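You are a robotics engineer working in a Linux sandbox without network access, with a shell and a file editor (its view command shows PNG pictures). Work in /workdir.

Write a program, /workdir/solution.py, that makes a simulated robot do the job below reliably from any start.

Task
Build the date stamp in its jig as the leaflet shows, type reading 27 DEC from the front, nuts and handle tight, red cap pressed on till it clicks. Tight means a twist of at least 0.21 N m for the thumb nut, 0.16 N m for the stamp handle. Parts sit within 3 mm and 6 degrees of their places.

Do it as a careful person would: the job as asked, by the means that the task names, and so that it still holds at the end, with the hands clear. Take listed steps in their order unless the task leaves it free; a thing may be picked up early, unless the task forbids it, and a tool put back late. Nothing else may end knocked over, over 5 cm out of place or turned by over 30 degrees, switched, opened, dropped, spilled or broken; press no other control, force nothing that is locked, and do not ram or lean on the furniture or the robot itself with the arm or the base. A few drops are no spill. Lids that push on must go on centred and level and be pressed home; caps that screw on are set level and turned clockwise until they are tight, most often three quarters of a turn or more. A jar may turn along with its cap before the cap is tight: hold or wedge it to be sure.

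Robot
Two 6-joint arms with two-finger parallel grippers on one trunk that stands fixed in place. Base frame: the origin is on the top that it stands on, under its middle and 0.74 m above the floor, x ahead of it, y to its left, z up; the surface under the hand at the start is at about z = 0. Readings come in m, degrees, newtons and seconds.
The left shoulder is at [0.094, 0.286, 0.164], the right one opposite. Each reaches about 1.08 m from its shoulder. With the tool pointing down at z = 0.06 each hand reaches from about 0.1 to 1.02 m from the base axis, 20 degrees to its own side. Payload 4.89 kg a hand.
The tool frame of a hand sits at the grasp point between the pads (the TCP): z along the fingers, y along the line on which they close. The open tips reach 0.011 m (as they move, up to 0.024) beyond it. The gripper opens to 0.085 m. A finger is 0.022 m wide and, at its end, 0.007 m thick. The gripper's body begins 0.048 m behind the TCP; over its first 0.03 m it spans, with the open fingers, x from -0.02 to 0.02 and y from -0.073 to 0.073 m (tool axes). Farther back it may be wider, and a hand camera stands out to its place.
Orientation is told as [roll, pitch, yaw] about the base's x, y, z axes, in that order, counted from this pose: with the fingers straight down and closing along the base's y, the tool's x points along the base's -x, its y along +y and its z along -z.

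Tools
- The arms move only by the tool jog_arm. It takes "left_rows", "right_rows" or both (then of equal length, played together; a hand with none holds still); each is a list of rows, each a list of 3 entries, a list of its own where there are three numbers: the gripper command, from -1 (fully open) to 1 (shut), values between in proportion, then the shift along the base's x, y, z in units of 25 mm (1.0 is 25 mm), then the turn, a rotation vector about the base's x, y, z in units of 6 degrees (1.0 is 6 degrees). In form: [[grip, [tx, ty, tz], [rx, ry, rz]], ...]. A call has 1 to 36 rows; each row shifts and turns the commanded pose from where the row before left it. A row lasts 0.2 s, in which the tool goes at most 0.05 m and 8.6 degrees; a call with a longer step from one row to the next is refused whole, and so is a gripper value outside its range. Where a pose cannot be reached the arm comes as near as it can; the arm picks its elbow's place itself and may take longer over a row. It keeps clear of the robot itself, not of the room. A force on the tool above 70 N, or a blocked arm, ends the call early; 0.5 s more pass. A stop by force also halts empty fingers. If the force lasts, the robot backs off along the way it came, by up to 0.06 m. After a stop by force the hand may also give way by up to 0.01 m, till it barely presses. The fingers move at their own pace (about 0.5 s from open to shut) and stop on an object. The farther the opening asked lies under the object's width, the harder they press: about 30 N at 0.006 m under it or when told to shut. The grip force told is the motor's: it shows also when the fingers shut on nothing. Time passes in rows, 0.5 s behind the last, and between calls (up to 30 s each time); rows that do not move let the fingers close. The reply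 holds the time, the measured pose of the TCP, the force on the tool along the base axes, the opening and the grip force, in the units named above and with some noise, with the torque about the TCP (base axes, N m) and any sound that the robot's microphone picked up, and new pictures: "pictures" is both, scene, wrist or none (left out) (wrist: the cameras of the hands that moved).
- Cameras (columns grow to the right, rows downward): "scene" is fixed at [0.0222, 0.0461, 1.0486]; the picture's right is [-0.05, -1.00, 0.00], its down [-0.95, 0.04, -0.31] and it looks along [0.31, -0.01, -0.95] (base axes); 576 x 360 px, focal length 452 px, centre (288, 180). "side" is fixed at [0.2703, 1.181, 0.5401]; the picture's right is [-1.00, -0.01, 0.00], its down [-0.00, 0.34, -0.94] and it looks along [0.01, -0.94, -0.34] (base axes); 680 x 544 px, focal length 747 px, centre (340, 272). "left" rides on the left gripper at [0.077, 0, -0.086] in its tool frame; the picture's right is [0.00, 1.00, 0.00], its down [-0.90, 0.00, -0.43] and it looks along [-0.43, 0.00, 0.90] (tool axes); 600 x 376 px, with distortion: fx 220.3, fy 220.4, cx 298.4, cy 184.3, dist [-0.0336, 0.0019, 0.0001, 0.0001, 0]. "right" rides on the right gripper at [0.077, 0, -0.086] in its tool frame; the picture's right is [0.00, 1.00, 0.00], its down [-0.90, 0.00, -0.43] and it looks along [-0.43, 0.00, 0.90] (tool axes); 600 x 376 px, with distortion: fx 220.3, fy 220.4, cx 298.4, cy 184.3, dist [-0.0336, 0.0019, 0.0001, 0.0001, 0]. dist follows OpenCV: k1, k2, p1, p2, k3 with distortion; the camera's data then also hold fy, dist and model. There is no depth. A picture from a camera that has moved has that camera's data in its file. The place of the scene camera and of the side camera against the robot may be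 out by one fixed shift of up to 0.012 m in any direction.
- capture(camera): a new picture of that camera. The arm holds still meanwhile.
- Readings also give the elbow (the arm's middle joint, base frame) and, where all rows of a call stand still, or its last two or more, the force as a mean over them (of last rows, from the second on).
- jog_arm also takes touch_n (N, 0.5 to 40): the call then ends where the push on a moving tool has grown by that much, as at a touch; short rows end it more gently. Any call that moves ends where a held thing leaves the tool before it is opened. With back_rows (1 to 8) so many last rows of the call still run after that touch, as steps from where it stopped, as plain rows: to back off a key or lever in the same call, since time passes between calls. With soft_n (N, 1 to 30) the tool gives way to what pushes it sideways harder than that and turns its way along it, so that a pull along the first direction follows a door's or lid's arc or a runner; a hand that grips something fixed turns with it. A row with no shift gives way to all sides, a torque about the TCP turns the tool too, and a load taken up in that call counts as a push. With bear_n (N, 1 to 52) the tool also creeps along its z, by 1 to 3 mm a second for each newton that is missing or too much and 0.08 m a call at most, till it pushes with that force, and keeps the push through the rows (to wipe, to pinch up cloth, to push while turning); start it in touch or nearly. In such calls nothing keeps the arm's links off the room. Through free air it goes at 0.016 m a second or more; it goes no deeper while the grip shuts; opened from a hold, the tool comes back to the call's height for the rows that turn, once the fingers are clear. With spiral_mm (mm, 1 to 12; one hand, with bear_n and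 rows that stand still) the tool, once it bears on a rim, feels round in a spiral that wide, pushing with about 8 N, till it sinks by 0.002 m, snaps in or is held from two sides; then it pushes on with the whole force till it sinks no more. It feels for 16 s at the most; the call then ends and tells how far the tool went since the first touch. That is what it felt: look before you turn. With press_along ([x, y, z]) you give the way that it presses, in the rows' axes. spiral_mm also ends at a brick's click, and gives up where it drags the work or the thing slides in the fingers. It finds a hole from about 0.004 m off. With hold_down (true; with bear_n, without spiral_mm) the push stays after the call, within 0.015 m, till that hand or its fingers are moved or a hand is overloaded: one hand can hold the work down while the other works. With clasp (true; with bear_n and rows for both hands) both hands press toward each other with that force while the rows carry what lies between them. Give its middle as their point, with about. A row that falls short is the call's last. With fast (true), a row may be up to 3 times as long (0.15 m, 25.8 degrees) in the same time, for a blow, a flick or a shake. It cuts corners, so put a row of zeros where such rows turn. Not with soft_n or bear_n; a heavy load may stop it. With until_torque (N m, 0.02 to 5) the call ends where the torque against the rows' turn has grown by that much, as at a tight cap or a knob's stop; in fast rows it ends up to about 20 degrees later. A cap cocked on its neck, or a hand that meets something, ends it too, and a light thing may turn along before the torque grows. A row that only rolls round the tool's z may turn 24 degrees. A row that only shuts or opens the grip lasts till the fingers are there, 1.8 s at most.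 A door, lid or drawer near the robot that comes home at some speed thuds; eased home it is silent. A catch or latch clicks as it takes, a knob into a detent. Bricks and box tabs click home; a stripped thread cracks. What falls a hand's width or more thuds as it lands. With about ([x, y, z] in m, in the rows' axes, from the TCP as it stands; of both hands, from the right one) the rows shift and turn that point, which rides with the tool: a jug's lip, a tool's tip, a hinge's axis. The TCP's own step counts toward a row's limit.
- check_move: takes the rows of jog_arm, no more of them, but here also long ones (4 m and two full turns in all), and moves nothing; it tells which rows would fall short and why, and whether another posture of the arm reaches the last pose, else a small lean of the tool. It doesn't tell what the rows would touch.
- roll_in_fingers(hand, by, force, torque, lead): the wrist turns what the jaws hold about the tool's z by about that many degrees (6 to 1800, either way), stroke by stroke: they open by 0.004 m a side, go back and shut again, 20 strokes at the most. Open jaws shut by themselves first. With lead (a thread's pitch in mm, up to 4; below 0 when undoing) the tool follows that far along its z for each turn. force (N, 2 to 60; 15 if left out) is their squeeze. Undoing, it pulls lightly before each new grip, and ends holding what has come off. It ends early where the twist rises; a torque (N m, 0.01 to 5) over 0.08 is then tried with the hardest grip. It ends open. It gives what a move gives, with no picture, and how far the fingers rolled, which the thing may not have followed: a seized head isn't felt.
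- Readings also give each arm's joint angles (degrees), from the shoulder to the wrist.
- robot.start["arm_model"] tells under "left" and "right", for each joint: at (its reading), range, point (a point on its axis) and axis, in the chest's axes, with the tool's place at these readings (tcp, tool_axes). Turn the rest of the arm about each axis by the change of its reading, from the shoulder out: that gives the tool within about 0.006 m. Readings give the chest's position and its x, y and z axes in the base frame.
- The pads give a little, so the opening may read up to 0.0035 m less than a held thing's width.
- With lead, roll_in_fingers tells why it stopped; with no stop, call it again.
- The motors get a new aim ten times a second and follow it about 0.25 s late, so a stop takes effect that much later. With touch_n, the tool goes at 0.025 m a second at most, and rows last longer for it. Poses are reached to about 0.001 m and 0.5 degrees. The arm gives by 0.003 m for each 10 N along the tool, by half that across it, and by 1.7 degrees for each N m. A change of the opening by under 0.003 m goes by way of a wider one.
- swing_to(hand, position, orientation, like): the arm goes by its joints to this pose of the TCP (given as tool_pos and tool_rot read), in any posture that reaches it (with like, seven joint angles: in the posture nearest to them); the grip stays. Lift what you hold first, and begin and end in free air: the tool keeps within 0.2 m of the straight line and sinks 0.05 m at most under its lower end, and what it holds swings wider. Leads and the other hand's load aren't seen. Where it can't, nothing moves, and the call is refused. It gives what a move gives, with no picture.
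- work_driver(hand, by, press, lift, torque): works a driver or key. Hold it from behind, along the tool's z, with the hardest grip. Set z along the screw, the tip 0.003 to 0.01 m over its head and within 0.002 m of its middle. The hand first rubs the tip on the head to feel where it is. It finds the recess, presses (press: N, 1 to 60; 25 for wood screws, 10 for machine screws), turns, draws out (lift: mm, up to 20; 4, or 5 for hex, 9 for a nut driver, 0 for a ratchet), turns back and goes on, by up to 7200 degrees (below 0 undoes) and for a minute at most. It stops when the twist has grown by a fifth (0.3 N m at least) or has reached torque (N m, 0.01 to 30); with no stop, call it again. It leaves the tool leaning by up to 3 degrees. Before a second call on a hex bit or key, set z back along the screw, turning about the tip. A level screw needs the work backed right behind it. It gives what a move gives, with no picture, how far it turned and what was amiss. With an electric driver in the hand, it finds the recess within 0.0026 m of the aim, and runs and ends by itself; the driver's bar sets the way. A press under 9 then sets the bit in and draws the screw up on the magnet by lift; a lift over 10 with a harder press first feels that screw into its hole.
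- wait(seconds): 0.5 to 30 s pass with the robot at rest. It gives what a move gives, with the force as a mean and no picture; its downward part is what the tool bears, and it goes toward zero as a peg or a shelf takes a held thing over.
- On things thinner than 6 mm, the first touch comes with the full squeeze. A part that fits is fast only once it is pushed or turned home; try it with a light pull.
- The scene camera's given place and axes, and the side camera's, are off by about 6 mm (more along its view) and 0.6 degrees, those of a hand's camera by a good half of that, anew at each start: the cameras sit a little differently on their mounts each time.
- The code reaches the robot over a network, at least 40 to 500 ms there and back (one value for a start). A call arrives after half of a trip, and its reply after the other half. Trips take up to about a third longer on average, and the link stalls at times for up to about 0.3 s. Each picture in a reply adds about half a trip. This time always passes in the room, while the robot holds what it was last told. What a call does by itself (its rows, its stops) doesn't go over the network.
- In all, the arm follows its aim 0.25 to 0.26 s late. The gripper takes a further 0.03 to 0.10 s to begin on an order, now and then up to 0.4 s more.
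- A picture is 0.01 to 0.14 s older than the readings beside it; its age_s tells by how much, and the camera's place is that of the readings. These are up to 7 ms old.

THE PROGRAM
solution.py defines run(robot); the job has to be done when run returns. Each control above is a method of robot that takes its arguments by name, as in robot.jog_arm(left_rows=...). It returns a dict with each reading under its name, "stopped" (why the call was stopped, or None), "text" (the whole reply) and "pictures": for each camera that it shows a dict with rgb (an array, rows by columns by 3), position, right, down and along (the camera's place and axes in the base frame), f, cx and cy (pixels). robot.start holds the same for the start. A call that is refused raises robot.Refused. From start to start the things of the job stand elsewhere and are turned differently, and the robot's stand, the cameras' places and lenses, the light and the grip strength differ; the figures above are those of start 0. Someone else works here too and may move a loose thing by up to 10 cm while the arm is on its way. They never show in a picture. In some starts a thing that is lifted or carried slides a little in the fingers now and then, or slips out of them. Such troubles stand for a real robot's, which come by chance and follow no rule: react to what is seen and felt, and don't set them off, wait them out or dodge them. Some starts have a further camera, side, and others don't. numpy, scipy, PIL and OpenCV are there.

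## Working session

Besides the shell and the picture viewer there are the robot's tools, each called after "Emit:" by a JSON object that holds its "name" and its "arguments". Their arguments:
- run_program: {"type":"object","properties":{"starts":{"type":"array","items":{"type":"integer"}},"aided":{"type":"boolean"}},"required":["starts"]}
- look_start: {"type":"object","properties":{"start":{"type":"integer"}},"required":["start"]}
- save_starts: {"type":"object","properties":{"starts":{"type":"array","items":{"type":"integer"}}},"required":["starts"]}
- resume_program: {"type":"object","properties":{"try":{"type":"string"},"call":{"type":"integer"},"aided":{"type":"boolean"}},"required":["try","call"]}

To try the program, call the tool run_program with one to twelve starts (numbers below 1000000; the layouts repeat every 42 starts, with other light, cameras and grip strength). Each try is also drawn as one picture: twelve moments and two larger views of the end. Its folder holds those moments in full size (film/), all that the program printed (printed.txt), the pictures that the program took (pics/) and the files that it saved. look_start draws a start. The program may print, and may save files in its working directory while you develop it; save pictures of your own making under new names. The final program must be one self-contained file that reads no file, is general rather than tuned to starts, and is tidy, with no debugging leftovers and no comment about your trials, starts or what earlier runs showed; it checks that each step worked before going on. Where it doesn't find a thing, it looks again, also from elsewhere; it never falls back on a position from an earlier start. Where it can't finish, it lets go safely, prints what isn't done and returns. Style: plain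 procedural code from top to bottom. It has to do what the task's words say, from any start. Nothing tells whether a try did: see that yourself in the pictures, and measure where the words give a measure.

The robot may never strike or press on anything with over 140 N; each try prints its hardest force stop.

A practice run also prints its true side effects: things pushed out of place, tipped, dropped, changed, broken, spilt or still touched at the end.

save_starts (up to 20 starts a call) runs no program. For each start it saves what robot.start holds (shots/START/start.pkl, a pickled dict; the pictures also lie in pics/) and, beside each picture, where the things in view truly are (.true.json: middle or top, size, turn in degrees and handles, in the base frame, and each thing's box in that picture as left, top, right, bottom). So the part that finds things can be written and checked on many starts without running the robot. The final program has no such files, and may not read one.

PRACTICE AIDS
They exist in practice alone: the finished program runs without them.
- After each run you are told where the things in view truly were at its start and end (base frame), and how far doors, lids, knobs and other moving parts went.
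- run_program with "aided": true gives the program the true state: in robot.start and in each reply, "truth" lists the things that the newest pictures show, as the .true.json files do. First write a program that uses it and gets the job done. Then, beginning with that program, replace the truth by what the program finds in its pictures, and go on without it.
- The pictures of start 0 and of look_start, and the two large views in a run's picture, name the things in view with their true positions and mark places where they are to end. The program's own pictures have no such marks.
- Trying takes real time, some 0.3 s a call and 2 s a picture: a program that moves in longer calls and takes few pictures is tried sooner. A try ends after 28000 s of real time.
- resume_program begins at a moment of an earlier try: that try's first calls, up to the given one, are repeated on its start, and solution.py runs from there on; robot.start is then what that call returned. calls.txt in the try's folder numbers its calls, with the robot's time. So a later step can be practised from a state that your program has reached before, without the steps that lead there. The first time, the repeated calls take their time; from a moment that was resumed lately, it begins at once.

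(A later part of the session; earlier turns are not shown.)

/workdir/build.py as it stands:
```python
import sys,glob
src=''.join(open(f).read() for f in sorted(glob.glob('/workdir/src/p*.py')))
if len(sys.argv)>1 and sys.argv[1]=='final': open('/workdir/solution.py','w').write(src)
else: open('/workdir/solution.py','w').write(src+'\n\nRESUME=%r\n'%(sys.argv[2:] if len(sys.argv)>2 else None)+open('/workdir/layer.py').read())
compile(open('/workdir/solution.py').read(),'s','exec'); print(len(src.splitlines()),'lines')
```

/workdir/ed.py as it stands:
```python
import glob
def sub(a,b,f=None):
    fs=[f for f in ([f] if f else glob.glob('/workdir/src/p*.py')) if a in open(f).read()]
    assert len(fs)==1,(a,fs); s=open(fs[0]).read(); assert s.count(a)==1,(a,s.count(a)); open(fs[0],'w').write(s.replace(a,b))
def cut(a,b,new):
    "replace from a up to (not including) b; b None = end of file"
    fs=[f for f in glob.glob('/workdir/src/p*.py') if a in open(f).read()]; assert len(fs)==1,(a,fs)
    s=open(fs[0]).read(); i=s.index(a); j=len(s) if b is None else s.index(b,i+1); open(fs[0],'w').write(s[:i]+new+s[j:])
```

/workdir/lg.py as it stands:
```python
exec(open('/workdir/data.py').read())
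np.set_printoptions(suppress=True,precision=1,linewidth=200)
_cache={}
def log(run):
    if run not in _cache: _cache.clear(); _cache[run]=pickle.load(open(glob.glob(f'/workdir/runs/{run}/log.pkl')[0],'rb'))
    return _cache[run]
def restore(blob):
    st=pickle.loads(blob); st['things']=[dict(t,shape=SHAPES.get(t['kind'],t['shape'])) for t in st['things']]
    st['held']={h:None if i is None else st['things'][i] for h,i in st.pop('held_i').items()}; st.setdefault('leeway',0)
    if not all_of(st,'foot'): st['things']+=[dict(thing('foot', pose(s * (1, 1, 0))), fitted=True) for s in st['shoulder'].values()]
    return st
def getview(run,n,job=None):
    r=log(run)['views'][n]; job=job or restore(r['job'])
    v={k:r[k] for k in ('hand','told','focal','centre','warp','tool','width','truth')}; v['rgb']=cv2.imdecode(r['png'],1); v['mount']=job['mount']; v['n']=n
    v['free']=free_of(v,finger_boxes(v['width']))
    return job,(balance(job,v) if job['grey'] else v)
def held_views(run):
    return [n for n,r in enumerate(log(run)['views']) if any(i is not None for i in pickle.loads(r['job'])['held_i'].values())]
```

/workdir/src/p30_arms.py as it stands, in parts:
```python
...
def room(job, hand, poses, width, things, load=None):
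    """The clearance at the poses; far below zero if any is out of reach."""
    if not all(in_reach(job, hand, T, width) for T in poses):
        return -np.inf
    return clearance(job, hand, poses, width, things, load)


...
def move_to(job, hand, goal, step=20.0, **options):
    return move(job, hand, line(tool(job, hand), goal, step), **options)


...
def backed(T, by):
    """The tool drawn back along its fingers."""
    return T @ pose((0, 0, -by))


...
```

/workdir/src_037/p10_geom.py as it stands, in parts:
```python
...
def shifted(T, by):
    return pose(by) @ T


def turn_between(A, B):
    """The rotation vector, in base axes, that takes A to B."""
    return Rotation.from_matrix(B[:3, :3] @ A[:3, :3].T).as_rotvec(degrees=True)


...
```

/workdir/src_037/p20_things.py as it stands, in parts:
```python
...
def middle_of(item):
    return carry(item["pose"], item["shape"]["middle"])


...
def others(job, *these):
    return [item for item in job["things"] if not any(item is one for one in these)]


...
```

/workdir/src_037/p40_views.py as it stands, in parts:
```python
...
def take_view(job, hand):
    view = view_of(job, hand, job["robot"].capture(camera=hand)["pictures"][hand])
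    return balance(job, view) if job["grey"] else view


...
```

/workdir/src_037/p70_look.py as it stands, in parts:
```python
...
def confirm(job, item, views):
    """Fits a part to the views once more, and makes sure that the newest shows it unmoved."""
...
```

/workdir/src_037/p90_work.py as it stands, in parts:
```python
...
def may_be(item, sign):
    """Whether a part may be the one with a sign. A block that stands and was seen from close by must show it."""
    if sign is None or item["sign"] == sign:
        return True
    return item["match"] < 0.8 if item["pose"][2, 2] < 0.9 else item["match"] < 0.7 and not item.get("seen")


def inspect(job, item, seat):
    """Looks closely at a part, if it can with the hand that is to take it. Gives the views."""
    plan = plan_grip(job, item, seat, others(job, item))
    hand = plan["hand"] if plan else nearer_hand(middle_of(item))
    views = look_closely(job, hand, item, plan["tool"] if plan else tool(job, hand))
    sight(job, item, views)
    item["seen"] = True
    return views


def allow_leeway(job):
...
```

```bash
cd /workdir; cat > e1.py <<'EOF'
from ed import *
sub('''    hand = plan["hand"]
    confirm(job, item, views + [take_view(job, hand)])
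    T = item["pose"] @ plan["pose"]
    if np.linalg.norm(turn_between(plan["tool"], T)) > 10 or not may_be(item, seat["sign"]):
        return None
    move_to(job, hand, backed(T, min(plan["hover"], 45)))
    if move_to''','''    hand, back, planned = plan["hand"], min(plan["hover"], 45), middle_of(item)
    confirm(job, item, views + [take_view(job, hand)])
    T = item["pose"] @ plan["pose"]
    if np.linalg.norm(turn_between(plan["tool"], T)) > 10 or not may_be(item, seat["sign"]):
        return None
    if room(job, hand, [T, backed(T, back)], plan["opening"], others(job, item)) < 0:
        T = shifted(plan["tool"], middle_of(item) - planned)    # with no room to turn, the jaws take it a little askew
    if move_to(job, hand, backed(T, back)) and move_to''')
EOF
python3 e1.py; python3 build.py; (timeout 570 python3 scene.py $(seq 0 20) > v/s1.txt & timeout 570 python3 scene.py $(seq 21 41) > v/s2.txt; wait); cat v/s1.txt v/s2.txt
```

```text
1909 lines
 0 2:l 7:l D:l E:l C:l*12 pla:r nut:r nut:r han:r cap:r*12 3s
 1 2:l 7:l D:l E:l C:l pla:r nut:r nut:r han:r cap:r*24 2s
 2 2:l*24 7:l D:l E:l C:l*12 pla:r nut:r*12 nut:r*24 han:r*35 ? 0s
 3 2:l*24 7:l D:l E:l C:l pla:r*12 nut:r nut:r han:r cap:r*12 2s
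 4 2:l 7:l*12 D:l*12 E:l*12 C:l*35 pla:r*12 nut:r*12 nut:r*24 han:r*12 cap:r*24 3s
 5 2:l*24 7:l D:l E:l C:l*12 pla:r nut:r nut:r*12 han:r*12 cap:r*24 1s
 6 2:l*12 7:l*35 D:l E:l C:l*12 pla:r*24 nut:r nut:r*12 han:r*12 cap:r*24 4s
 7 2:l 7:l D:l E:l C:l*24 pla:r nut:r nut:r han:r cap:r*24 1s
 8 2:l 7:l D:l E:l C:l pla:l*0 nut:r nut:r han:r cap:r 2s
 9 2:l*35 7:l D:l E:l C:l pla:r nut:r nut:r han:r cap:r*12 1s
10 2:l 7:r D:l E:l C:l pla:r*0 nut:r nut:r han:r cap:r*35 2s
11 2:l 7:l D:l E:l C:l pla:r nut:r nut:r han:r cap:r*35 1s
12 2:l 7:l D:l E:l C:l*12 pla:r nut:r nut:r*12 han:r*12 cap:r*24 2s
13 2:l 7:l*12/12 D:l E:l C:l pla:r nut:r nut:r*12 han:r cap:r*12 4s
14 2:l 7:l D:l E:l C:l*12 pla:r nut:r nut:r han:r cap:r*45 1s
15 2:l 7:l D:l E:l C:l*24 pla:r nut:r nut:r han:r cap:r*12 1s
16 2:l 7:l D:l E:l C:l pla:r nut:r nut:r*12 han:r cap:r*12 1s
17 2:l 7:l*12 D:l E:l C:l pla:r nut:r nut:r han:r cap:r*12 1s
18 2:l*12 7:l D:l E:l C:l pla:r/12 nut:r nut:r han:r cap:r 2s
19 2:l 7:l*12 D:l E:l C:l pla:r nut:r nut:r han:r cap:r*12 1s
20 2:l 7:l D:l E:l C:l*24 pla:r nut:r nut:r*12 han:r*12 cap:r*24 2s
21 2:l*12 7:l D:l E:l C:l pla:r*12 nut:r nut:r han:r cap:r 4s
22 2:l*12 7:l*12 D:l E:l C:l pla:r*12 nut:r*12 nut:r*24 han:r*12 cap:r*24 1s
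23 2:l 7:l D:l E:l C:l*12 pla:r nut:r*12 nut:r*24 han:r*12 cap:r*24 2s
24 2:r*24 7:l D:l E:l C:l pla:r*12 nut:r nut:r*12 han:r cap:r*12 1s
25 2:l*12 7:l D:l E:l C:l pla:r nut:r nut:r han:r cap:r*12 1s
26 2:l 7:l D:l E:l C:l pla:r nut:r nut:r han:r cap:r 2s
27 2:l 7:l D:l E:l C:l*12 pla:r*24 nut:r nut:r*24 han:r*12 cap:r*24 1s
28 2:l 7:l*12 D:l E:l C:l*12 pla:r/8 nut:r*12 nut:r*24 han:r*35 cap(LEE):r*45 2s
29 2:l 7:l D:l E:l C:l pla:r*35 nut:r nut:r*12 han:r cap:r*12 1s
30 2:l*12 7:l D:l E:l C:l pla:r nut:r nut:r*12 han:r cap:r*12 1s
31 2:l*35 7:l D:l E:l C:l pla:r nut:r nut:r han:r cap:r*35 2s
32 2:l*24 7:l D:l E:l C:l pla:r nut:r nut:r han:r cap:r*12 1s
33 2:l*24 7:l*12 D:l E:l C:l*12 pla:r nut:r nut:r han:r cap(LEE):r*45 2s
34 2:r 7:r D:l E:l C:l pla:r*12 nut:r*12 nut:r*24 han:r*12 cap:r*24 1s
35 2:l 7:l D:l E:l C:l pla:r nut:r nut:r han:r cap:r 3s
36 2:l*24 7:l D:l E:l C:l*24 pla:r*24 nut:r nut:r han:r cap:r*12 3s
37 2:l 7:l*24 D:l E:l*12 C:l*24 pla:r*24 nut:l nut:r*24 han:r*12 cap:r*24 3s
38 2:l 7:l D:l E:l C:l*24 pla:r nut:r*12 nut:r*24 han:r*24 cap:r*35 1s
39 2:l*12 7:l D:l E:l C:l*24 pla:r nut:r nut:r*12 han:r*24 cap:r*35 2s
40 2:l 7:l*45 D:l E:l C:l*24 pla:r nut:r nut:l han:r*12 cap:r*24 1s
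41 2:l*12 7:l D:l E:l C:l pla:r nut:r*12 nut:r*12 han:r*24 cap:r*24 1s
```

Emit:
{"name": "run_program", "arguments": {"starts": [238,243,212,224,241,249,214,216], "aided": true}}

```text
start 238: the program ran to its end; ended at 1494 s after 906 calls; force stops 0; side effects: none; picture: runs/038_start238/film.png
truly, at the start (base frame, m): type block letter c middle [0.18, 0.247, 0.026], turned -90.0 degrees; type block seven middle [0.272, 0.303, 0.02], turned 53.0 degrees; type block letter e middle [0.18, 0.133, 0.026], turned -90.0 degrees; type block two middle [0.333, 0.187, 0.02], turned -69.0 degrees; type block letter d middle [0.24, 0.171, 0.026], turned -90.0 degrees; stamp top plate middle [0.287, -0.018, 0.011], turned 88.0 degrees; thumb nut middle [0.161, -0.239, 0.016], turned -154.0 degrees; thumb nut middle [0.168, -0.298, 0.016], turned 58.0 degrees; stamp handle middle [0.18, -0.365, 0.045], turned -90.0 degrees; date stamp leaflet middle [0.471, -0.296, 0.133], turned -87.0 degrees; green staff t-shirt middle [0.457, 0.093, 0.044]; type block five middle [0.24, 0.133, 0.026], turned -90.0 degrees; type block letter n middle [0.24, 0.209, 0.026], turned -90.0 degrees; stamp parts board middle [0.21, -0.335, 0.011], turned -90.0 degrees; type case middle [0.21, 0.19, 0.013], turned -90.0 degrees; type block one middle [0.18, 0.171, 0.026], turned -90.0 degrees
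truly, at the end (base frame, m): type block letter c middle [0.21, -0.109, 0.034], turned -89.0 degrees; type block seven middle [0.21, -0.026, 0.034], turned -90.0 degrees; type block letter e middle [0.21, -0.084, 0.034], turned -90.0 degrees; type block two middle [0.21, -0.002, 0.034], turned -90.0 degrees; type block letter d middle [0.21, -0.06, 0.034], turned -90.0 degrees; stamp top plate middle [0.21, -0.055, 0.064], turned 90.0 degrees; thumb nut middle [0.21, 0.027, 0.069], turned 122.0 degrees; thumb nut middle [0.211, -0.137, 0.069], turned 177.0 degrees; stamp handle middle [0.21, -0.055, 0.099], turned 115.0 degrees; red handle cap middle [0.21, -0.055, 0.136], turned 79.0 degrees; date stamp leaflet middle [0.471, -0.296, 0.133], turned -87.0 degrees; stamp parts board middle [0.21, -0.335, 0.011], turned -90.0 degrees; type block letter n middle [0.24, 0.209, 0.026], turned -90.0 degrees; type case middle [0.21, 0.19, 0.013], turned -90.0 degrees
truly, parts that move: door lever turns from 0 (shut) to 40 (open) degrees: -0 at the start, -0 to -0 on the way, -0 at the end
type block 2: fitted
type block 7: fitted
type block D: fitted
type block E: fitted
type block C: fitted
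top plate: the fingers met something on the way to the plate; looking again
top plate: fitted
left thumb nut: the nut slipped out of the fingers; looking again
left thumb nut: the nut slipped out of the fingers; looking again
left thumb nut: fitted
right thumb nut: fitted
handle: fitted
red cap: no hand gets at the cap; looking again
red cap: no hand gets at the cap; looking again
red cap: no hand gets at the cap; looking again
red cap: no hand gets at the cap; looking again
red cap: no hand gets at the cap; looking again
red cap: fitted

start 243: the program ran to its end; ended at 1022 s after 706 calls; force stops 0; side effects: none; picture: runs/038_start243/film.png
truly, at the start (base frame, m): type block letter c middle [0.285, 0.328, 0.026], turned -80.0 degrees; type block seven middle [0.241, 0.258, 0.02], turned 86.0 degrees; type block letter e middle [0.305, 0.216, 0.026], turned -80.0 degrees; type block two middle [0.102, 0.29, 0.02], turned 115.0 degrees; type block letter d middle [0.357, 0.264, 0.026], turned -80.0 degrees; stamp top plate middle [0.189, -0.117, 0.011], turned -122.0 degrees; thumb nut middle [0.28, -0.147, 0.016], turned -90.0 degrees; thumb nut middle [0.28, -0.205, 0.016], turned -90.0 degrees; stamp handle middle [0.295, -0.265, 0.045], turned 41.0 degrees; red handle cap middle [0.155, -0.349, 0.008], turned -117.0 degrees; light switch rocker middle [0.736, 0.5, 0.453], turned to 7.0 degrees (shut -7.0, open 7.0); date stamp leaflet middle [0.558, -0.183, 0.133], turned -91.0 degrees; green staff t-shirt middle [0.557, 0.193, 0.044]; stamp frame middle [0.31, 0.045, 0.048], turned -90.0 degrees; blue stamp jig middle [0.31, 0.045, 0.014], turned -90.0 degrees; stamp parts board middle [0.31, -0.235, 0.011], turned -90.0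 degrees
truly, at the end (base frame, m): type block letter c middle [0.31, -0.008, 0.034], turned -90.0 degrees; type block seven middle [0.31, 0.074, 0.034], turned -90.0 degrees; type block letter e middle [0.31, 0.016, 0.034], turned -90.0 degrees; type block two middle [0.31, 0.098, 0.034], turned -90.0 degrees; type block letter d middle [0.31, 0.04, 0.034], turned -90.0 degrees; stamp top plate middle [0.309, 0.045, 0.064], turned -90.0 degrees; thumb nut middle [0.31, 0.127, 0.069], turned 9.0 degrees; thumb nut middle [0.31, -0.037, 0.069], turned 169.0 degrees; stamp handle middle [0.309, 0.045, 0.099], turned -120.0 degrees; red handle cap middle [0.309, 0.045, 0.136], turned -155.0 degrees; type block letter n middle [0.351, 0.301, 0.026], turned -81.0 degrees; date stamp leaflet middle [0.558, -0.183, 0.133], turned -91.0 degrees; type case middle [0.324, 0.277, 0.013], turned -80.0 degrees; type block one middle [0.298, 0.254, 0.026], turned -80.0 degrees; type block five middle [0.363, 0.226, 0.026], turned -81.0 degrees; stamp parts board middle [0.31, -0.235, 0.011], turned -90.0 degrees
truly, parts that move: light switch rocker turns from -7 (shut) to 7 (open) degrees: 7 at the start, 7 to 7 on the way, 7 at the end
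type block 2: fitted
type block 7: fitted
type block D: fitted
type block E: fitted
type block C: fitted
top plate: fitted
left thumb nut: fitted
right thumb nut: fitted
handle: fitted
red cap: fitted

start 212: the program ran to its end; ended at 1712 s after 1054 calls; force stops 1, the hardest at 83 N; side effects: stamp frame tipped; stamp frame was pushed out of place; picture: runs/038_start212/film.png
truly, at the start (base frame, m): type block letter c middle [0.184, 0.242, 0.026], turned -85.0 degrees; type block seven middle [0.126, 0.11, 0.02], turned 119.0 degrees; type block letter e middle [0.194, 0.128, 0.026], turned -85.0 degrees; type block two middle [0.206, 0.312, 0.02], turned -36.0 degrees; type block letter d middle [0.251, 0.172, 0.026], turned -85.0 degrees; stamp top plate middle [0.334, -0.192, 0.011], turned 107.0 degrees; thumb nut middle [0.16, -0.234, 0.016], turned -85.0 degrees; thumb nut middle [0.165, -0.292, 0.016], turned -85.0 degrees; stamp handle middle [0.171, -0.352, 0.045], turned -85.0 degrees; red handle cap middle [0.15, -0.488, 0.008], turned 61.0 degrees; light switch rocker middle [0.636, 0.4, 0.453], turned to 7.0 degrees (shut -7.0, open 7.0); date stamp leaflet middle [0.501, -0.327, 0.133], turned -91.0 degrees; green staff t-shirt middle [0.457, 0.093, 0.044]; stamp parts board middle [0.198, -0.319, 0.011], turned -85.0 degrees
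truly, at the end (base frame, m): type block letter c middle [0.253, -0.11, 0.04], turned -90.0 degrees; type block seven middle [0.253, -0.029, 0.04], turned -90.0 degrees; type block letter e middle [0.253, -0.087, 0.04], turned -90.0 degrees; type block two middle [0.253, -0.005, 0.04], turned -90.0 degrees; type block letter d middle [0.253, -0.063, 0.04], turned -90.0 degrees; stamp top plate middle [0.222, -0.058, 0.04], turned -90.0 degrees; thumb nut middle [0.217, 0.024, 0.039], turned 90.0 degrees; thumb nut middle [0.217, -0.14, 0.041], turned 90.0 degrees; stamp handle middle [0.294, -0.321, 0.045], turned -85.0 degrees; red handle cap middle [0.15, -0.488, 0.008], turned 61.0 degrees; light switch rocker middle [0.636, 0.4, 0.453], turned to 7.0 degrees (shut -7.0, open 7.0); date stamp leaflet middle [0.511, -0.327, 0.133], turned -93.0 degrees; stamp parts board middle [0.322, -0.289, 0.011], turned -87.0 degrees; type block letter n middle [0.247, 0.21, 0.026], turned -85.0 degrees; type case middle [0.219, 0.188, 0.013], turned -85.0 degrees; stamp frame middle [0.239, -0.058, 0.04], turned -90.0 degrees
truly, parts that move: light switch rocker turns from -7 (shut) to 7 (open) degrees: 7 at the start, 7 to 7 on the way, 7 at the end; door lever turns from 0 (shut) to 40 (open) degrees: -0 at the start, -0 to -0 on the way, -0 at the end
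type block 2: fitted
type block 7: fitted
type block D: fitted
type block E: fitted
type block C: fitted
top plate: fitted
left thumb nut: fitted
right thumb nut: fitted
right thumb nut: the nut is not where it was; looking again
right thumb nut: no hand gets at the nut; looking again
right thumb nut: no hand gets at the nut; looking again
right thumb nut: the nut is not where it was; looking again
right thumb nut: the nut is not where it was; looking again
right thumb nut: no hand gets at the nut; looking again
right thumb nut: the nut is not where it was; looking again
right thumb nut: the nut is not where it was; looking again
right thumb nut: the nut is not where it was; looking again
right thumb nut: no hand gets at the nut; looking again
right thumb nut: the nut is not where it was; looking again
right thumb nut: the nut is not where it was; looking again
Stopped: the right thumb nut would not go to its place. Not done: right thumb nut, handle, red cap.

start 224: the program ran to its end; ended at 1045 s after 615 calls; force stops 0; side effects: none; picture: runs/038_start224/film.png
truly, at the start (base frame, m): type block letter c middle [0.27, 0.364, 0.026], turned -66.0 degrees; type block seven middle [0.26, 0.197, 0.02], turned 168.0 degrees; type block letter e middle [0.317, 0.26, 0.026], turned -66.0 degrees; type block two middle [0.228, 0.092, 0.02], turned -51.0 degrees; type block letter d middle [0.356, 0.319, 0.026], turned -66.0 degrees; stamp top plate middle [0.403, -0.213, 0.011], turned -104.0 degrees; thumb nut middle [0.269, -0.139, 0.016], turned -88.0 degrees; thumb nut middle [0.269, -0.23, 0.016], turned -114.0 degrees; stamp handle middle [0.264, -0.322, 0.045], turned 13.0 degrees; red handle cap middle [0.181, -0.376,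 0.008], turned -54.0 degrees; date stamp leaflet middle [0.601, -0.185, 0.133], turned -89.0 degrees; green staff t-shirt middle [0.557, 0.193, 0.044]; stamp frame middle [0.31, 0.045, 0.048], turned -90.0 degrees; door lever middle [0.776, 0.862, 0.281], turned to -0.0 degrees (shut 0.0, open 40.0); blue stamp jig middle [0.31, 0.045, 0.014], turned -90.0 degrees; type block letter n middle [0.341, 0.354, 0.026], turned -66.0 degrees
truly, at the end (base frame, m): type block letter c middle [0.311, -0.009, 0.034], turned -90.0 degrees; type block seven middle [0.31, 0.073, 0.034], turned -90.0 degrees; type block letter e middle [0.311, 0.015, 0.034], turned -90.0 degrees; type block two middle [0.31, 0.097, 0.034], turned -90.0 degrees; type block letter d middle [0.31, 0.04, 0.034], turned -90.0 degrees; stamp top plate middle [0.311, 0.045, 0.064], turned -90.0 degrees; thumb nut middle [0.31, 0.126, 0.069], turned 151.0 degrees; thumb nut middle [0.31, -0.038, 0.069], turned -120.0 degrees; stamp handle middle [0.311, 0.045, 0.099], turned -153.0 degrees; red handle cap middle [0.311, 0.045, 0.136], turned -19.0 degrees; type block letter n middle [0.34, 0.354, 0.026], turned -65.0 degrees; type block five middle [0.372, 0.285, 0.026], turned -65.0 degrees; type case middle [0.321, 0.324, 0.013], turned -65.0 degrees; type block one middle [0.301, 0.294, 0.026], turned -65.0 degrees; date stamp leaflet middle [0.601, -0.185, 0.133], turned -89.0 degrees; stamp parts board middle [0.301, -0.226, 0.011], turned -88.0 degrees
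truly, parts that move: door lever turns from 0 (shut) to 40 (open) degrees: -0 at the start, -0 to -0 on the way, -0 at the end
type block 2: fitted
type block 7: fitted
type block D: fitted
type block E: fitted
type block C: fitted
top plate: fitted
left thumb nut: the fingers met something on the way to the nut; looking again
left thumb nut: fitted
right thumb nut: fitted
handle: fitted
red cap: fitted

start 241: the program ran to its end; ended at 1034 s after 613 calls; force stops 0; side effects: none; picture: runs/038_start241/film.png
truly, at the start (base frame, m): type block letter c middle [0.286, 0.279, 0.026], turned -88.0 degrees; type block seven middle [0.414, 0.012, 0.02], turned 90.0 degrees; type block letter e middle [0.29, 0.165, 0.026], turned -88.0 degrees; type block two middle [0.196, 0.411, 0.02], turned -56.0 degrees; type block letter d middle [0.349, 0.205, 0.026], turned -88.0 degrees; stamp top plate middle [0.386, -0.271, 0.021], turned -130.0 degrees; thumb nut middle [0.275, -0.165, 0.016], turned -172.0 degrees; thumb nut middle [0.266, -0.248, 0.016], turned -89.0 degrees; stamp handle middle [0.266, -0.308, 0.045], turned -89.0 degrees; red handle cap middle [0.188, -0.475, 0.008], turned 31.0 degrees; date stamp leaflet middle [0.598, -0.27, 0.133], turned -89.0 degrees; green staff t-shirt middle [0.557, 0.143, 0.044]; type block letter n middle [0.347, 0.243, 0.026], turned -88.0 degrees; type block five middle [0.35, 0.167, 0.026], turned -88.0 degrees; stamp parts board middle [0.296, -0.278, 0.011], turned -89.0 degrees; type case middle [0.318, 0.223, 0.013], turned -88.0 degrees
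truly, at the end (base frame, m): type block letter c middle [0.31, -0.058, 0.034], turned -90.0 degrees; type block seven middle [0.31, 0.024, 0.034], turned -90.0 degrees; type block letter e middle [0.31, -0.034, 0.034], turned -90.0 degrees; type block two middle [0.31, 0.048, 0.034], turned -90.0 degrees; type block letter d middle [0.31, -0.01, 0.034], turned -90.0 degrees; stamp top plate middle [0.31, -0.005, 0.064], turned -89.0 degrees; thumb nut middle [0.31, 0.077, 0.069], turned -70.0 degrees; thumb nut middle [0.31, -0.087, 0.069], turned 24.0 degrees; stamp handle middle [0.31, -0.005, 0.099], turned 126.0 degrees; red handle cap middle [0.31, -0.005, 0.136], turned 69.0 degrees; date stamp leaflet middle [0.598, -0.27, 0.133], turned -89.0 degrees; type block letter n middle [0.346, 0.243, 0.026], turned -88.0 degrees; stamp parts board middle [0.296, -0.278, 0.011], turned -89.0 degrees; type case middle [0.317, 0.223, 0.013], turned -88.0 degrees; type block one middle [0.288, 0.203, 0.026], turned -88.0 degrees; type block five middle [0.349, 0.167, 0.026], turned -88.0 degrees
type block 2: fitted
type block 7: fitted
type block D: fitted
type block E: fitted
type block C: fitted
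top plate: fitted
left thumb nut: fitted
right thumb nut: fitted
handle: fitted
red cap: fitted

start 249: the program ran to its end; ended at 1388 s after 741 calls; force stops 0; side effects: none; picture: runs/038_start249/film.png
truly, at the start (base frame, m): type block letter c middle [0.247, 0.31, 0.026], turned -99.0 degrees; type block seven middle [0.364, 0.21, 0.02], turned 18.0 degrees; type block letter e middle [0.229, 0.197, 0.026], turned -99.0 degrees; type block two middle [0.295, 0.434, 0.02], turned 29.0 degrees; type block letter d middle [0.295, 0.225, 0.026], turned -99.0 degrees; stamp top plate middle [0.35, -0.293, 0.021], turned -58.0 degrees; thumb nut middle [0.213, -0.162, 0.009], turned 102.0 degrees; thumb nut middle [0.231, -0.272, 0.016], turned 166.0 degrees; stamp handle middle [0.218, -0.381, 0.045], turned -127.0 degrees; red handle cap middle [0.201, -0.449, 0.008], turned 168.0 degrees; date stamp leaflet middle [0.536, -0.286, 0.133], turned -94.0 degrees; green staff t-shirt middle [0.507, 0.143, 0.044]; type block letter n middle [0.301, 0.263, 0.026], turned -99.0 degrees; type block five middle [0.288, 0.188, 0.026], turned -99.0 degrees; type case middle [0.268, 0.249, 0.013], turned -99.0 degrees; type block one middle [0.235, 0.235, 0.026], turned -99.0 degrees
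truly, at the end (base frame, m): type block letter c middle [0.26, -0.058, 0.034], turned -90.0 degrees; type block seven middle [0.26, 0.025, 0.034], turned -90.0 degrees; type block letter e middle [0.26, -0.033, 0.034], turned -90.0 degrees; type block two middle [0.259, 0.048, 0.034], turned -90.0 degrees; type block letter d middle [0.26, -0.009, 0.034], turned -90.0 degrees; stamp top plate middle [0.26, -0.004, 0.064], turned 90.0 degrees; thumb nut middle [0.26, -0.087, 0.069], turned -132.0 degrees; thumb nut middle [0.26, 0.077, 0.069], turned -128.0 degrees; stamp handle middle [0.26, -0.004, 0.099], turned 77.0 degrees; red handle cap middle [0.26, -0.004, 0.136], turned 32.0 degrees; date stamp leaflet middle [0.536, -0.286, 0.133], turned -94.0 degrees; type block letter n middle [0.301, 0.263, 0.026], turned -99.0 degrees; stamp parts board middle [0.26, -0.285, 0.011], turned -90.0 degrees; type case middle [0.269, 0.249, 0.013], turned -99.0 degrees; type block one middle [0.236, 0.235, 0.026], turned -99.0 degrees; type block five middle [0.289, 0.188, 0.026], turned -99.0 degrees
type block 2: fitted
type block 7: fitted
type block D: fitted
type block E: fitted
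type block C: fitted
top plate: fitted
left thumb nut: fitted
right thumb nut: fitted
handle: fitted
red cap: fitted

start 214: the program ran to its end; ended at 1131 s after 752 calls; force stops 0; side effects: none; picture: runs/038_start214/film.png
truly, at the start (base frame, m): type block letter c middle [0.171, 0.376, 0.026], turned -84.0 degrees; type block seven middle [0.104, 0.061, 0.02], turned 72.0 degrees; type block letter e middle [0.184, 0.263, 0.026], turned -84.0 degrees; type block two middle [0.286, 0.16, 0.02], turned 134.0 degrees; type block letter d middle [0.239, 0.307, 0.026], turned -84.0 degrees; stamp top plate middle [0.284, -0.294, 0.017], turned -51.0 degrees; thumb nut middle [0.174, -0.161, 0.016], turned -125.0 degrees; thumb nut middle [0.167, -0.218, 0.016], turned -48.0 degrees; stamp handle middle [0.18, -0.272, 0.045], turned -91.0 degrees; red handle cap middle [0.178, -0.33, 0.016], turned -91.0 degrees; green staff t-shirt middle [0.457, 0.193, 0.044]; stamp frame middle [0.21, 0.045, 0.048], turned -90.0 degrees; date stamp leaflet middle [0.5, -0.183, 0.133], turned -88.0 degrees; blue stamp jig middle [0.21, 0.045, 0.014], turned -90.0 degrees; type block five middle [0.243, 0.269, 0.026], turned -84.0 degrees; type block one middle [0.18, 0.3, 0.026], turned -84.0 degrees
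truly, at the end (base frame, m): type block letter c middle [0.21, -0.008, 0.034], turned -90.0 degrees; type block seven middle [0.21, 0.073, 0.034], turned -90.0 degrees; type block letter e middle [0.21, 0.015, 0.034], turned -90.0 degrees; type block two middle [0.21, 0.097, 0.034], turned -90.0 degrees; type block letter d middle [0.21, 0.04, 0.034], turned -90.0 degrees; stamp top plate middle [0.21, 0.044, 0.065], turned 90.0 degrees; thumb nut middle [0.21, 0.127, 0.069], turned -98.0 degrees; thumb nut middle [0.21, -0.037, 0.07], turned 44.0 degrees; stamp handle middle [0.21, 0.044, 0.099], turned -70.0 degrees; red handle cap middle [0.21, 0.045, 0.136], turned 77.0 degrees; date stamp leaflet middle [0.5, -0.183, 0.133], turned -88.0 degrees; type block letter n middle [0.212, 0.32, 0.026], turned -109.0 degrees; green staff t-shirt middle [0.457, 0.193, 0.044]; type case middle [0.178, 0.313, 0.013], turned -109.0 degrees; stamp parts board middle [0.21, -0.243, 0.011], turned -91.0 degrees; type block five middle [0.187, 0.248, 0.026], turned -109.0 degrees
type block 2: fitted
type block 7: fitted
type block D: fitted
type block E: fitted
type block C: fitted
top plate: fitted
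left thumb nut: fitted
right thumb nut: fitted
handle: fitted
red cap: fitted

start 216: the program ran to its end; ended at 1372 s after 781 calls; force stops 0; side effects: none; picture: runs/038_start216/film.png
truly, at the start (base frame, m): type block letter c middle [0.243, 0.325, 0.026], turned -75.0 degrees; type block seven middle [0.158, 0.26, 0.02], turned 58.0 degrees; type block letter e middle [0.272, 0.215, 0.026], turned -75.0 degrees; type block two middle [0.392, 0.175, 0.02], turned -67.0 degrees; type block letter d middle [0.321, 0.267, 0.026], turned -75.0 degrees; stamp top plate middle [0.257, -0.429, 0.011], turned 12.0 degrees; thumb nut middle [0.216, -0.203, 0.016], turned -2.0 degrees; thumb nut middle [0.231, -0.248, 0.016], turned -90.0 degrees; stamp handle middle [0.231, -0.308, 0.045], turned -90.0 degrees; red handle cap middle [0.231, -0.366, 0.016], turned -90.0 degrees; date stamp leaflet middle [0.51, -0.242, 0.133], turned -101.0 degrees; green staff t-shirt middle [0.507, 0.143, 0.044]; type block five middle [0.33, 0.23, 0.026], turned -75.0 degrees; type block letter n middle [0.311, 0.303, 0.026], turned -75.0 degrees; type case middle [0.287, 0.277, 0.013], turned -75.0 degrees; type block one middle [0.263, 0.251, 0.026], turned -75.0 degrees
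truly, at the end (base frame, m): type block letter c middle [0.26, -0.059, 0.034], turned -90.0 degrees; type block seven middle [0.26, 0.023, 0.034], turned -90.0 degrees; type block letter e middle [0.26, -0.035, 0.034], turned -90.0 degrees; type block two middle [0.26, 0.047, 0.034], turned -90.0 degrees; type block letter d middle [0.26, -0.011, 0.034], turned -90.0 degrees; stamp top plate middle [0.26, -0.005, 0.064], turned 90.0 degrees; thumb nut middle [0.26, 0.077, 0.069], turned -168.0 degrees; thumb nut middle [0.26, -0.087, 0.069], turned 165.0 degrees; stamp handle middle [0.26, -0.005, 0.099], turned 103.0 degrees; red handle cap middle [0.26, -0.005, 0.136], turned 40.0 degrees; date stamp leaflet middle [0.51, -0.242, 0.133], turned -101.0 degrees; type block letter n middle [0.31, 0.303, 0.026], turned -75.0 degrees; type case middle [0.286, 0.277, 0.013], turned -76.0 degrees; stamp parts board middle [0.261, -0.278, 0.011], turned -90.0 degrees; type block five middle [0.329, 0.229, 0.026], turned -75.0 degrees; type block one middle [0.262, 0.251, 0.026], turned -75.0 degrees
type block 2: fitted
type block 7: fitted
type block D: fitted
type block E: fitted
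type block C: fitted
top plate: the plate slipped out of the fingers; looking again
top plate: fitted
left thumb nut: fitted
right thumb nut: fitted
handle: fitted
red cap: fitted
```

```bash
cd /workdir; awk '/install right thumb nut/{c++} c>=1' runs/038_start212/log.txt | cut -c1-230 | head -90
```

```text
[411 604s] == install right thumb nut
[411 604s]  plan cpu 0.1 right direct=False plain=False w28 open46 cost7.5 lean 24 roll 32 grip [ 3.8  6.6 27.5]
[417 612s]  sight v[78, 79] nut at [ 165.  -291.7   15.5] tilt 0 s0.79  ERR [ 0.   0.3 -0.5] tilt 0 cpu 0.2
[417 612s]  plan cpu 0.1 right direct=False plain=False w28 open46 cost7.2 lean 24 roll 27 grip [ 3.8  6.6 27.5]
[421 615s]  confirm nut at [ 165.  -291.7   15.5] tilt 0 s0.81  ERR [-0.   0.3 -0.5] tilt 0
[424 621s]   settle n1 [-0.1  0.4  0.2] [ 0.3 -0.4  0. ]
[425 622s]  grasp width 28.1 in_hand [-3.9  0.  28.6]
[430 630s]    stop jog_arm {'touch_n': 4} stopped in row 13 (right hand): the force on the tool changed by as much as heard None F [0.4, 0.5, 0.6] Tz -0.01 z 27.6  
[433 638s]  set_down [ 362.6 -244.4  110.9] cpu 0.3
[433 638s]  plan cpu 0.1 right direct=True plain=True w28 open46 cost-0.3 lean 0 roll 60 grip [ 0.   0.  29.1]
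[439 643s]  sight v[81, 82] nut at [ 341.  -284.     7.5] tilt 0 s0.87  ERR [ 0.   0.  -0.5] tilt 0 cpu 0.1
[439 643s]  plan cpu 0.1 right direct=True plain=True w28 open46 cost-0.3 lean 0 roll 21 grip [ 0.   0.  29.1]
[443 647s]  confirm nut at [ 340.9 -283.9    7.5] tilt 0 s0.87  ERR [-0.1  0.1 -0.5] tilt 0
[445 652s]   settle n0 [ 0.1 -0.3  0.2] [0.  0.  0.3]
[446 653s]  grasp width 28.0 in_hand [-0.   0.  29.5]
[450 662s]   load v84 shift [0. 0. 0.] turn [0. 0. 0.]  ERR [ 0.2 -0.4 -0.3] tilt 1 Fz -0.2
[450 662s]   aim [  0.9  -1.2 -50.2] base [209.2 -55.6  -0. ]  ERR [-0.8 -0.6  2.5] tilt 0 dyaw -0.1
[454 669s]   settle n3 [-0.3 -0.1  0.3] [-0.3  0.5  0. ]
[455 669s]   load v85 shift [0. 0. 0.] turn [0. 0. 0.]  ERR [ 0.6  0.2 -0.2] tilt 1 Fz -1.2
[455 669s]   aim [  0.1   0.1 -19.3] base [209.  -55.6  -0. ]  ERR [-1.  -0.6  2.5] tilt 0 dyaw -0.1
[458 673s]   settle n2 [ 0.1  0.1 -1. ] [ 0.  -0.1  0. ]
[459 673s]    stop jog_arm {'touch_n': 4} stopped in row 8 (right hand): the force on the tool changed by as much as  heard None F [0.3, 0.2, 0.7] Tz -0.01 z 97.5  
[459 676s]   started True [0.3 6.  0.1]
[459 676s]   started True [0.3 6.  0.1]
[459 676s]  lower_onto True
[459 676s]   free_roll 1 300 roll 157 -156.5
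[459 676s]   free_roll -1 0 roll 157 -156.5
[485 757s]  run_down 5.2 z 93.1
[494 766s]  sits_right v[86, 87] True [0.2 1.5 0. ]  ERR [-0.2  0.5  1. ] tilt 0
[494 766s] ==== step handle real 775 cpu 34
[494 766s] == install right thumb nut
[494 766s]   started True [0.2 1.5 0. ]
[494 766s]  plan cpu 0.1 right direct=True plain=True w28 open46 cost-0.3 lean 0 roll 93 grip [ 0.   0.  29.1]
[500 771s]  sight v[88, 89] nut at [ 208.7 -137.6   76.7] tilt 180 s0.76  ERR [-0.3  0.4  6.7] tilt 0 cpu 0.2
[500 771s]  plan cpu 0.9 right direct=False plain=False w28 open46 cost19.4 lean 45 roll 138 grip [ 6.7 11.5 -3. ]
[504 777s]  confirm nut at [ 208.6 -137.5   76. ] tilt 180 s0.74  ERR [-0.4  0.5  6. ] tilt 0
[506 781s]   settle n0 [-0.5 -0.4 -0.5] [-0.1 -0.2 -0.4]
[507 782s]  grasp width 26.8 in_hand [-7.5  0.  11.7]
[508 782s]    stop jog_arm {'touch_n': 15} stopped in row 4 (right hand): the force on the tool changed by as much as  heard None F [1.2, 3.1, 6.9] Tz -0.05 z 94.2  
[511 793s]    stop jog_arm {} stopped in row 4 (right hand): the force on the tool passed its limit at 83 heard None F [4.9, -0.4, 6.2] Tz 0.01 z 73.0  
[512 795s]    stop jog_arm {'touch_n': 4} stopped in row 2 (right hand): the force on the tool changed by as much as  heard None F [0.0, 0.9, 0.9] Tz -0.04 z 73.1  
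[515 800s]  set_down [ 345.  -117.2  101. ] cpu 4.2
[515 800s]  plan cpu 0.0 right direct=False plain=False w28 open46 cost9.7 lean 53 roll 119 grip [ 2.9  5.1 29.2]
[521 806s]  sight v[91, 92] nut at [ 343.9 -160.    53.1] tilt 0 s0.58  ERR [0.9 0.  0.1] tilt 16 cpu 1.2
[521 806s]  plan cpu 0.1 right direct=True plain=True w28 open46 cost-0.3 lean 0 roll 117 grip [ 0.   0.  29.1]
[525 810s]  confirm nut at [ 344.  -160.    52.7] tilt 0 s0.57  ERR [ 1.  -0.  -0.3] tilt 16
[527 815s]   settle n0 [-0.4  0.6  0.4] [-0.2  0.1 -0. ]
[528 816s]  grasp width 26.9 in_hand [ 0.5  0.  29.7]
[532 821s]   load v94 shift [0.  0.  6.7] turn [0. 0. 0.]  ERR [-2.7  0.1 -6. ] tilt 25 Fz -2.7
[532 821s]   aim [  0.3  -1.8 -42.5] base [209.1 -55.8  -0. ]  ERR [ 54.1  43.2 -15.5] tilt 25 dyaw -60.1
[533 821s]    stop jog_arm {'touch_n': 6} stopped in row 5 (right hand): the force on the tool changed by as much as  heard None F [0.0, 0.0, -1.6] Tz -0.01 z 125.5  
[538 831s]   settle n5 [-0.1  0.4  0.7] [-0.5 -0.3  0.2]
[539 831s]   load v95 shift [ 0.   0.  -3.8] turn [0. 0. 0.]  ERR [-1.1 -0.6 -1.9] tilt 15 Fz 15.7
[539 831s]   aim [  0.   -0.4 -23.6] base [209.1 -55.8  -0. ]  ERR [64.1 43.2 -4.5] tilt 15 dyaw -61.2
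[541 834s]   settle n1 [-0.3  0.3 -1. ] [-0.1 -0.  -0. ]
[542 834s]    stop jog_arm {'touch_n': 4} stopped in row 3 (right hand): the force on the tool changed by as much as  heard None F [-0.1, 0.0, 0.5] Tz -0.02 z 113.0  
[542 835s]   started False [ 1.  18.4  0.3]
[543 835s]    bear {'bear_n': 8, 'spiral_mm': 3} {'right_tool_pos': [0.208, -0.1375, 0.1089], 'right_contact_force': [-2.0, -0.2, 4.1]}
[543 852s]   started False [ 0.4 14.3  0.1]
[545 854s]   load v96 shift [ 0.   0.  -2.9] turn [0. 0. 0.]  ERR [-1.2 -0.3 -0.6] tilt 11 Fz -3.4
[545 854s]   aim [  0.2  -0.6 -22.9] base [209.1 -55.8  -0. ]  ERR [69.1 49.2 -5.5] tilt 11 dyaw -66.1
[546 854s]    stop jog_arm {'touch_n': 6} stopped in row 1 (right hand): the force on the tool changed by as much as  heard None F [-0.5, 0.5, -0.7] Tz -0.01 z 115.8  
[549 860s]   settle n3 [-0.2  0.1 -0.4] [ 0.3 -0.2  0. ]
[550 860s]    stop jog_arm {'touch_n': 4} stopped in row 2 (right hand): the force on the tool changed by as much as  heard None F [0.3, -0.8, -0.3] Tz 0.0 z 110.9  
[550 861s]   started False [ 0.8 19.2  0.4]
[551 861s]    bear {'bear_n': 8, 'spiral_mm': 3} {'right_tool_pos': [0.2076, -0.1386, 0.109], 'right_contact_force': [-0.3, -1.2, 4.1]}
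[551 878s]   started False [ 1.  17.3  0.3]
[553 879s]   load v97 shift [0. 0. 0.] turn [0. 0. 0.]  ERR [-0.2  0.  -1.1] tilt 9 Fz -2.5
[553 879s]   aim [  1.2   0.2 -19.4] base [209.1 -55.8  -0. ]  ERR [73.1 53.2 -6.5] tilt 9 dyaw -69.2
[554 881s]   settle n0 [-0.1 -0.4  1. ] [0.2 0.  0.2]
[555 881s]    stop jog_arm {'touch_n': 4} stopped in row 3 (right hand): the force on the tool changed by as much as  heard None F [-1.4, 0.6, -1.8] Tz 0.06 z 112.6  
[555 882s]   started False [ 0.8 20.9  0.2]
[556 882s]    bear {'bear_n': 8, 'spiral_mm': 3} {'right_tool_pos': [0.2076, -0.1373, 0.1096], 'right_contact_force': [-0.7, -0.1, 3.4]}
[556 899s]   started False [ 1.  17.9  0.2]
[558 900s]   load v98 shift [0. 0. 0.] turn [0. 0. 0.]  ERR [-0.5 -0.2 -1.4] tilt 9 Fz -1.7
[558 900s]   aim [  1.2  -0.7 -20.1] base [209.2 -55.9  -0. ]  ERR [74.2 56.1 -5.5] tilt 9 dyaw -72.3
[561 904s]   settle n2 [-0.1 -0.5  1.9] [ 0.2 -0.1  0. ]
[562 904s]    stop jog_arm {'touch_n': 4} stopped in row 4 (right hand): the force on the tool changed by as much as  heard None F [-0.3, -1.0, 1.8] Tz 0.04 z 109.9  
[562 906s]   started False [ 0.4 18.2  0.5]
[563 906s]    bear {'bear_n': 8, 'spiral_mm': 3} {'right_tool_pos': [0.2081, -0.1374, 0.1086], 'right_contact_force': [-1.9, 0.3, 3.4]}
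[563 923s]   started False [ 0.5 16.9  0. ]
[565 926s]  lower_onto False
[569 930s]    stop jog_arm {'touch_n': 4} stopped in row 2 (right hand): the force on the tool changed by as much as  heard None F [5.2, -1.3, 5.4] Tz 0.04 z 74.6  
[572 936s]  set_down [ 339.2 -131.7  103.3] cpu 0.3
[572 936s]  plan cpu 0.2 right direct=True plain=True w28 open46 cost-0.3 lean 1 roll 114 grip [ 0.   0.  29.1]
[578 941s] sight raised the nut is not where it was
[587 952s] search_near cpu 1 [ 343.2 -132.6   52.4] ['nut at [ 347.4 -134.6   52.8] tilt 0 s0.67']
[587 952s]  plan cpu 0.1 right direct=True plain=True w28 open46 cost-0.3 lean 0 roll -19 grip [ 0.   0.  29.1]
[593 959s]  sight v[104, 105] nut at [ 345.8 -134.4   52.8] tilt 15 s0.65  ERR [-0.2 -0.4 -0.2] tilt 16 cpu 0.8
[593 959s]  plan cpu 0.1 right direct=True plain=True w28 open46 cost-0.2 lean 15 roll -18 grip [ 0.   0.  29.1]
```

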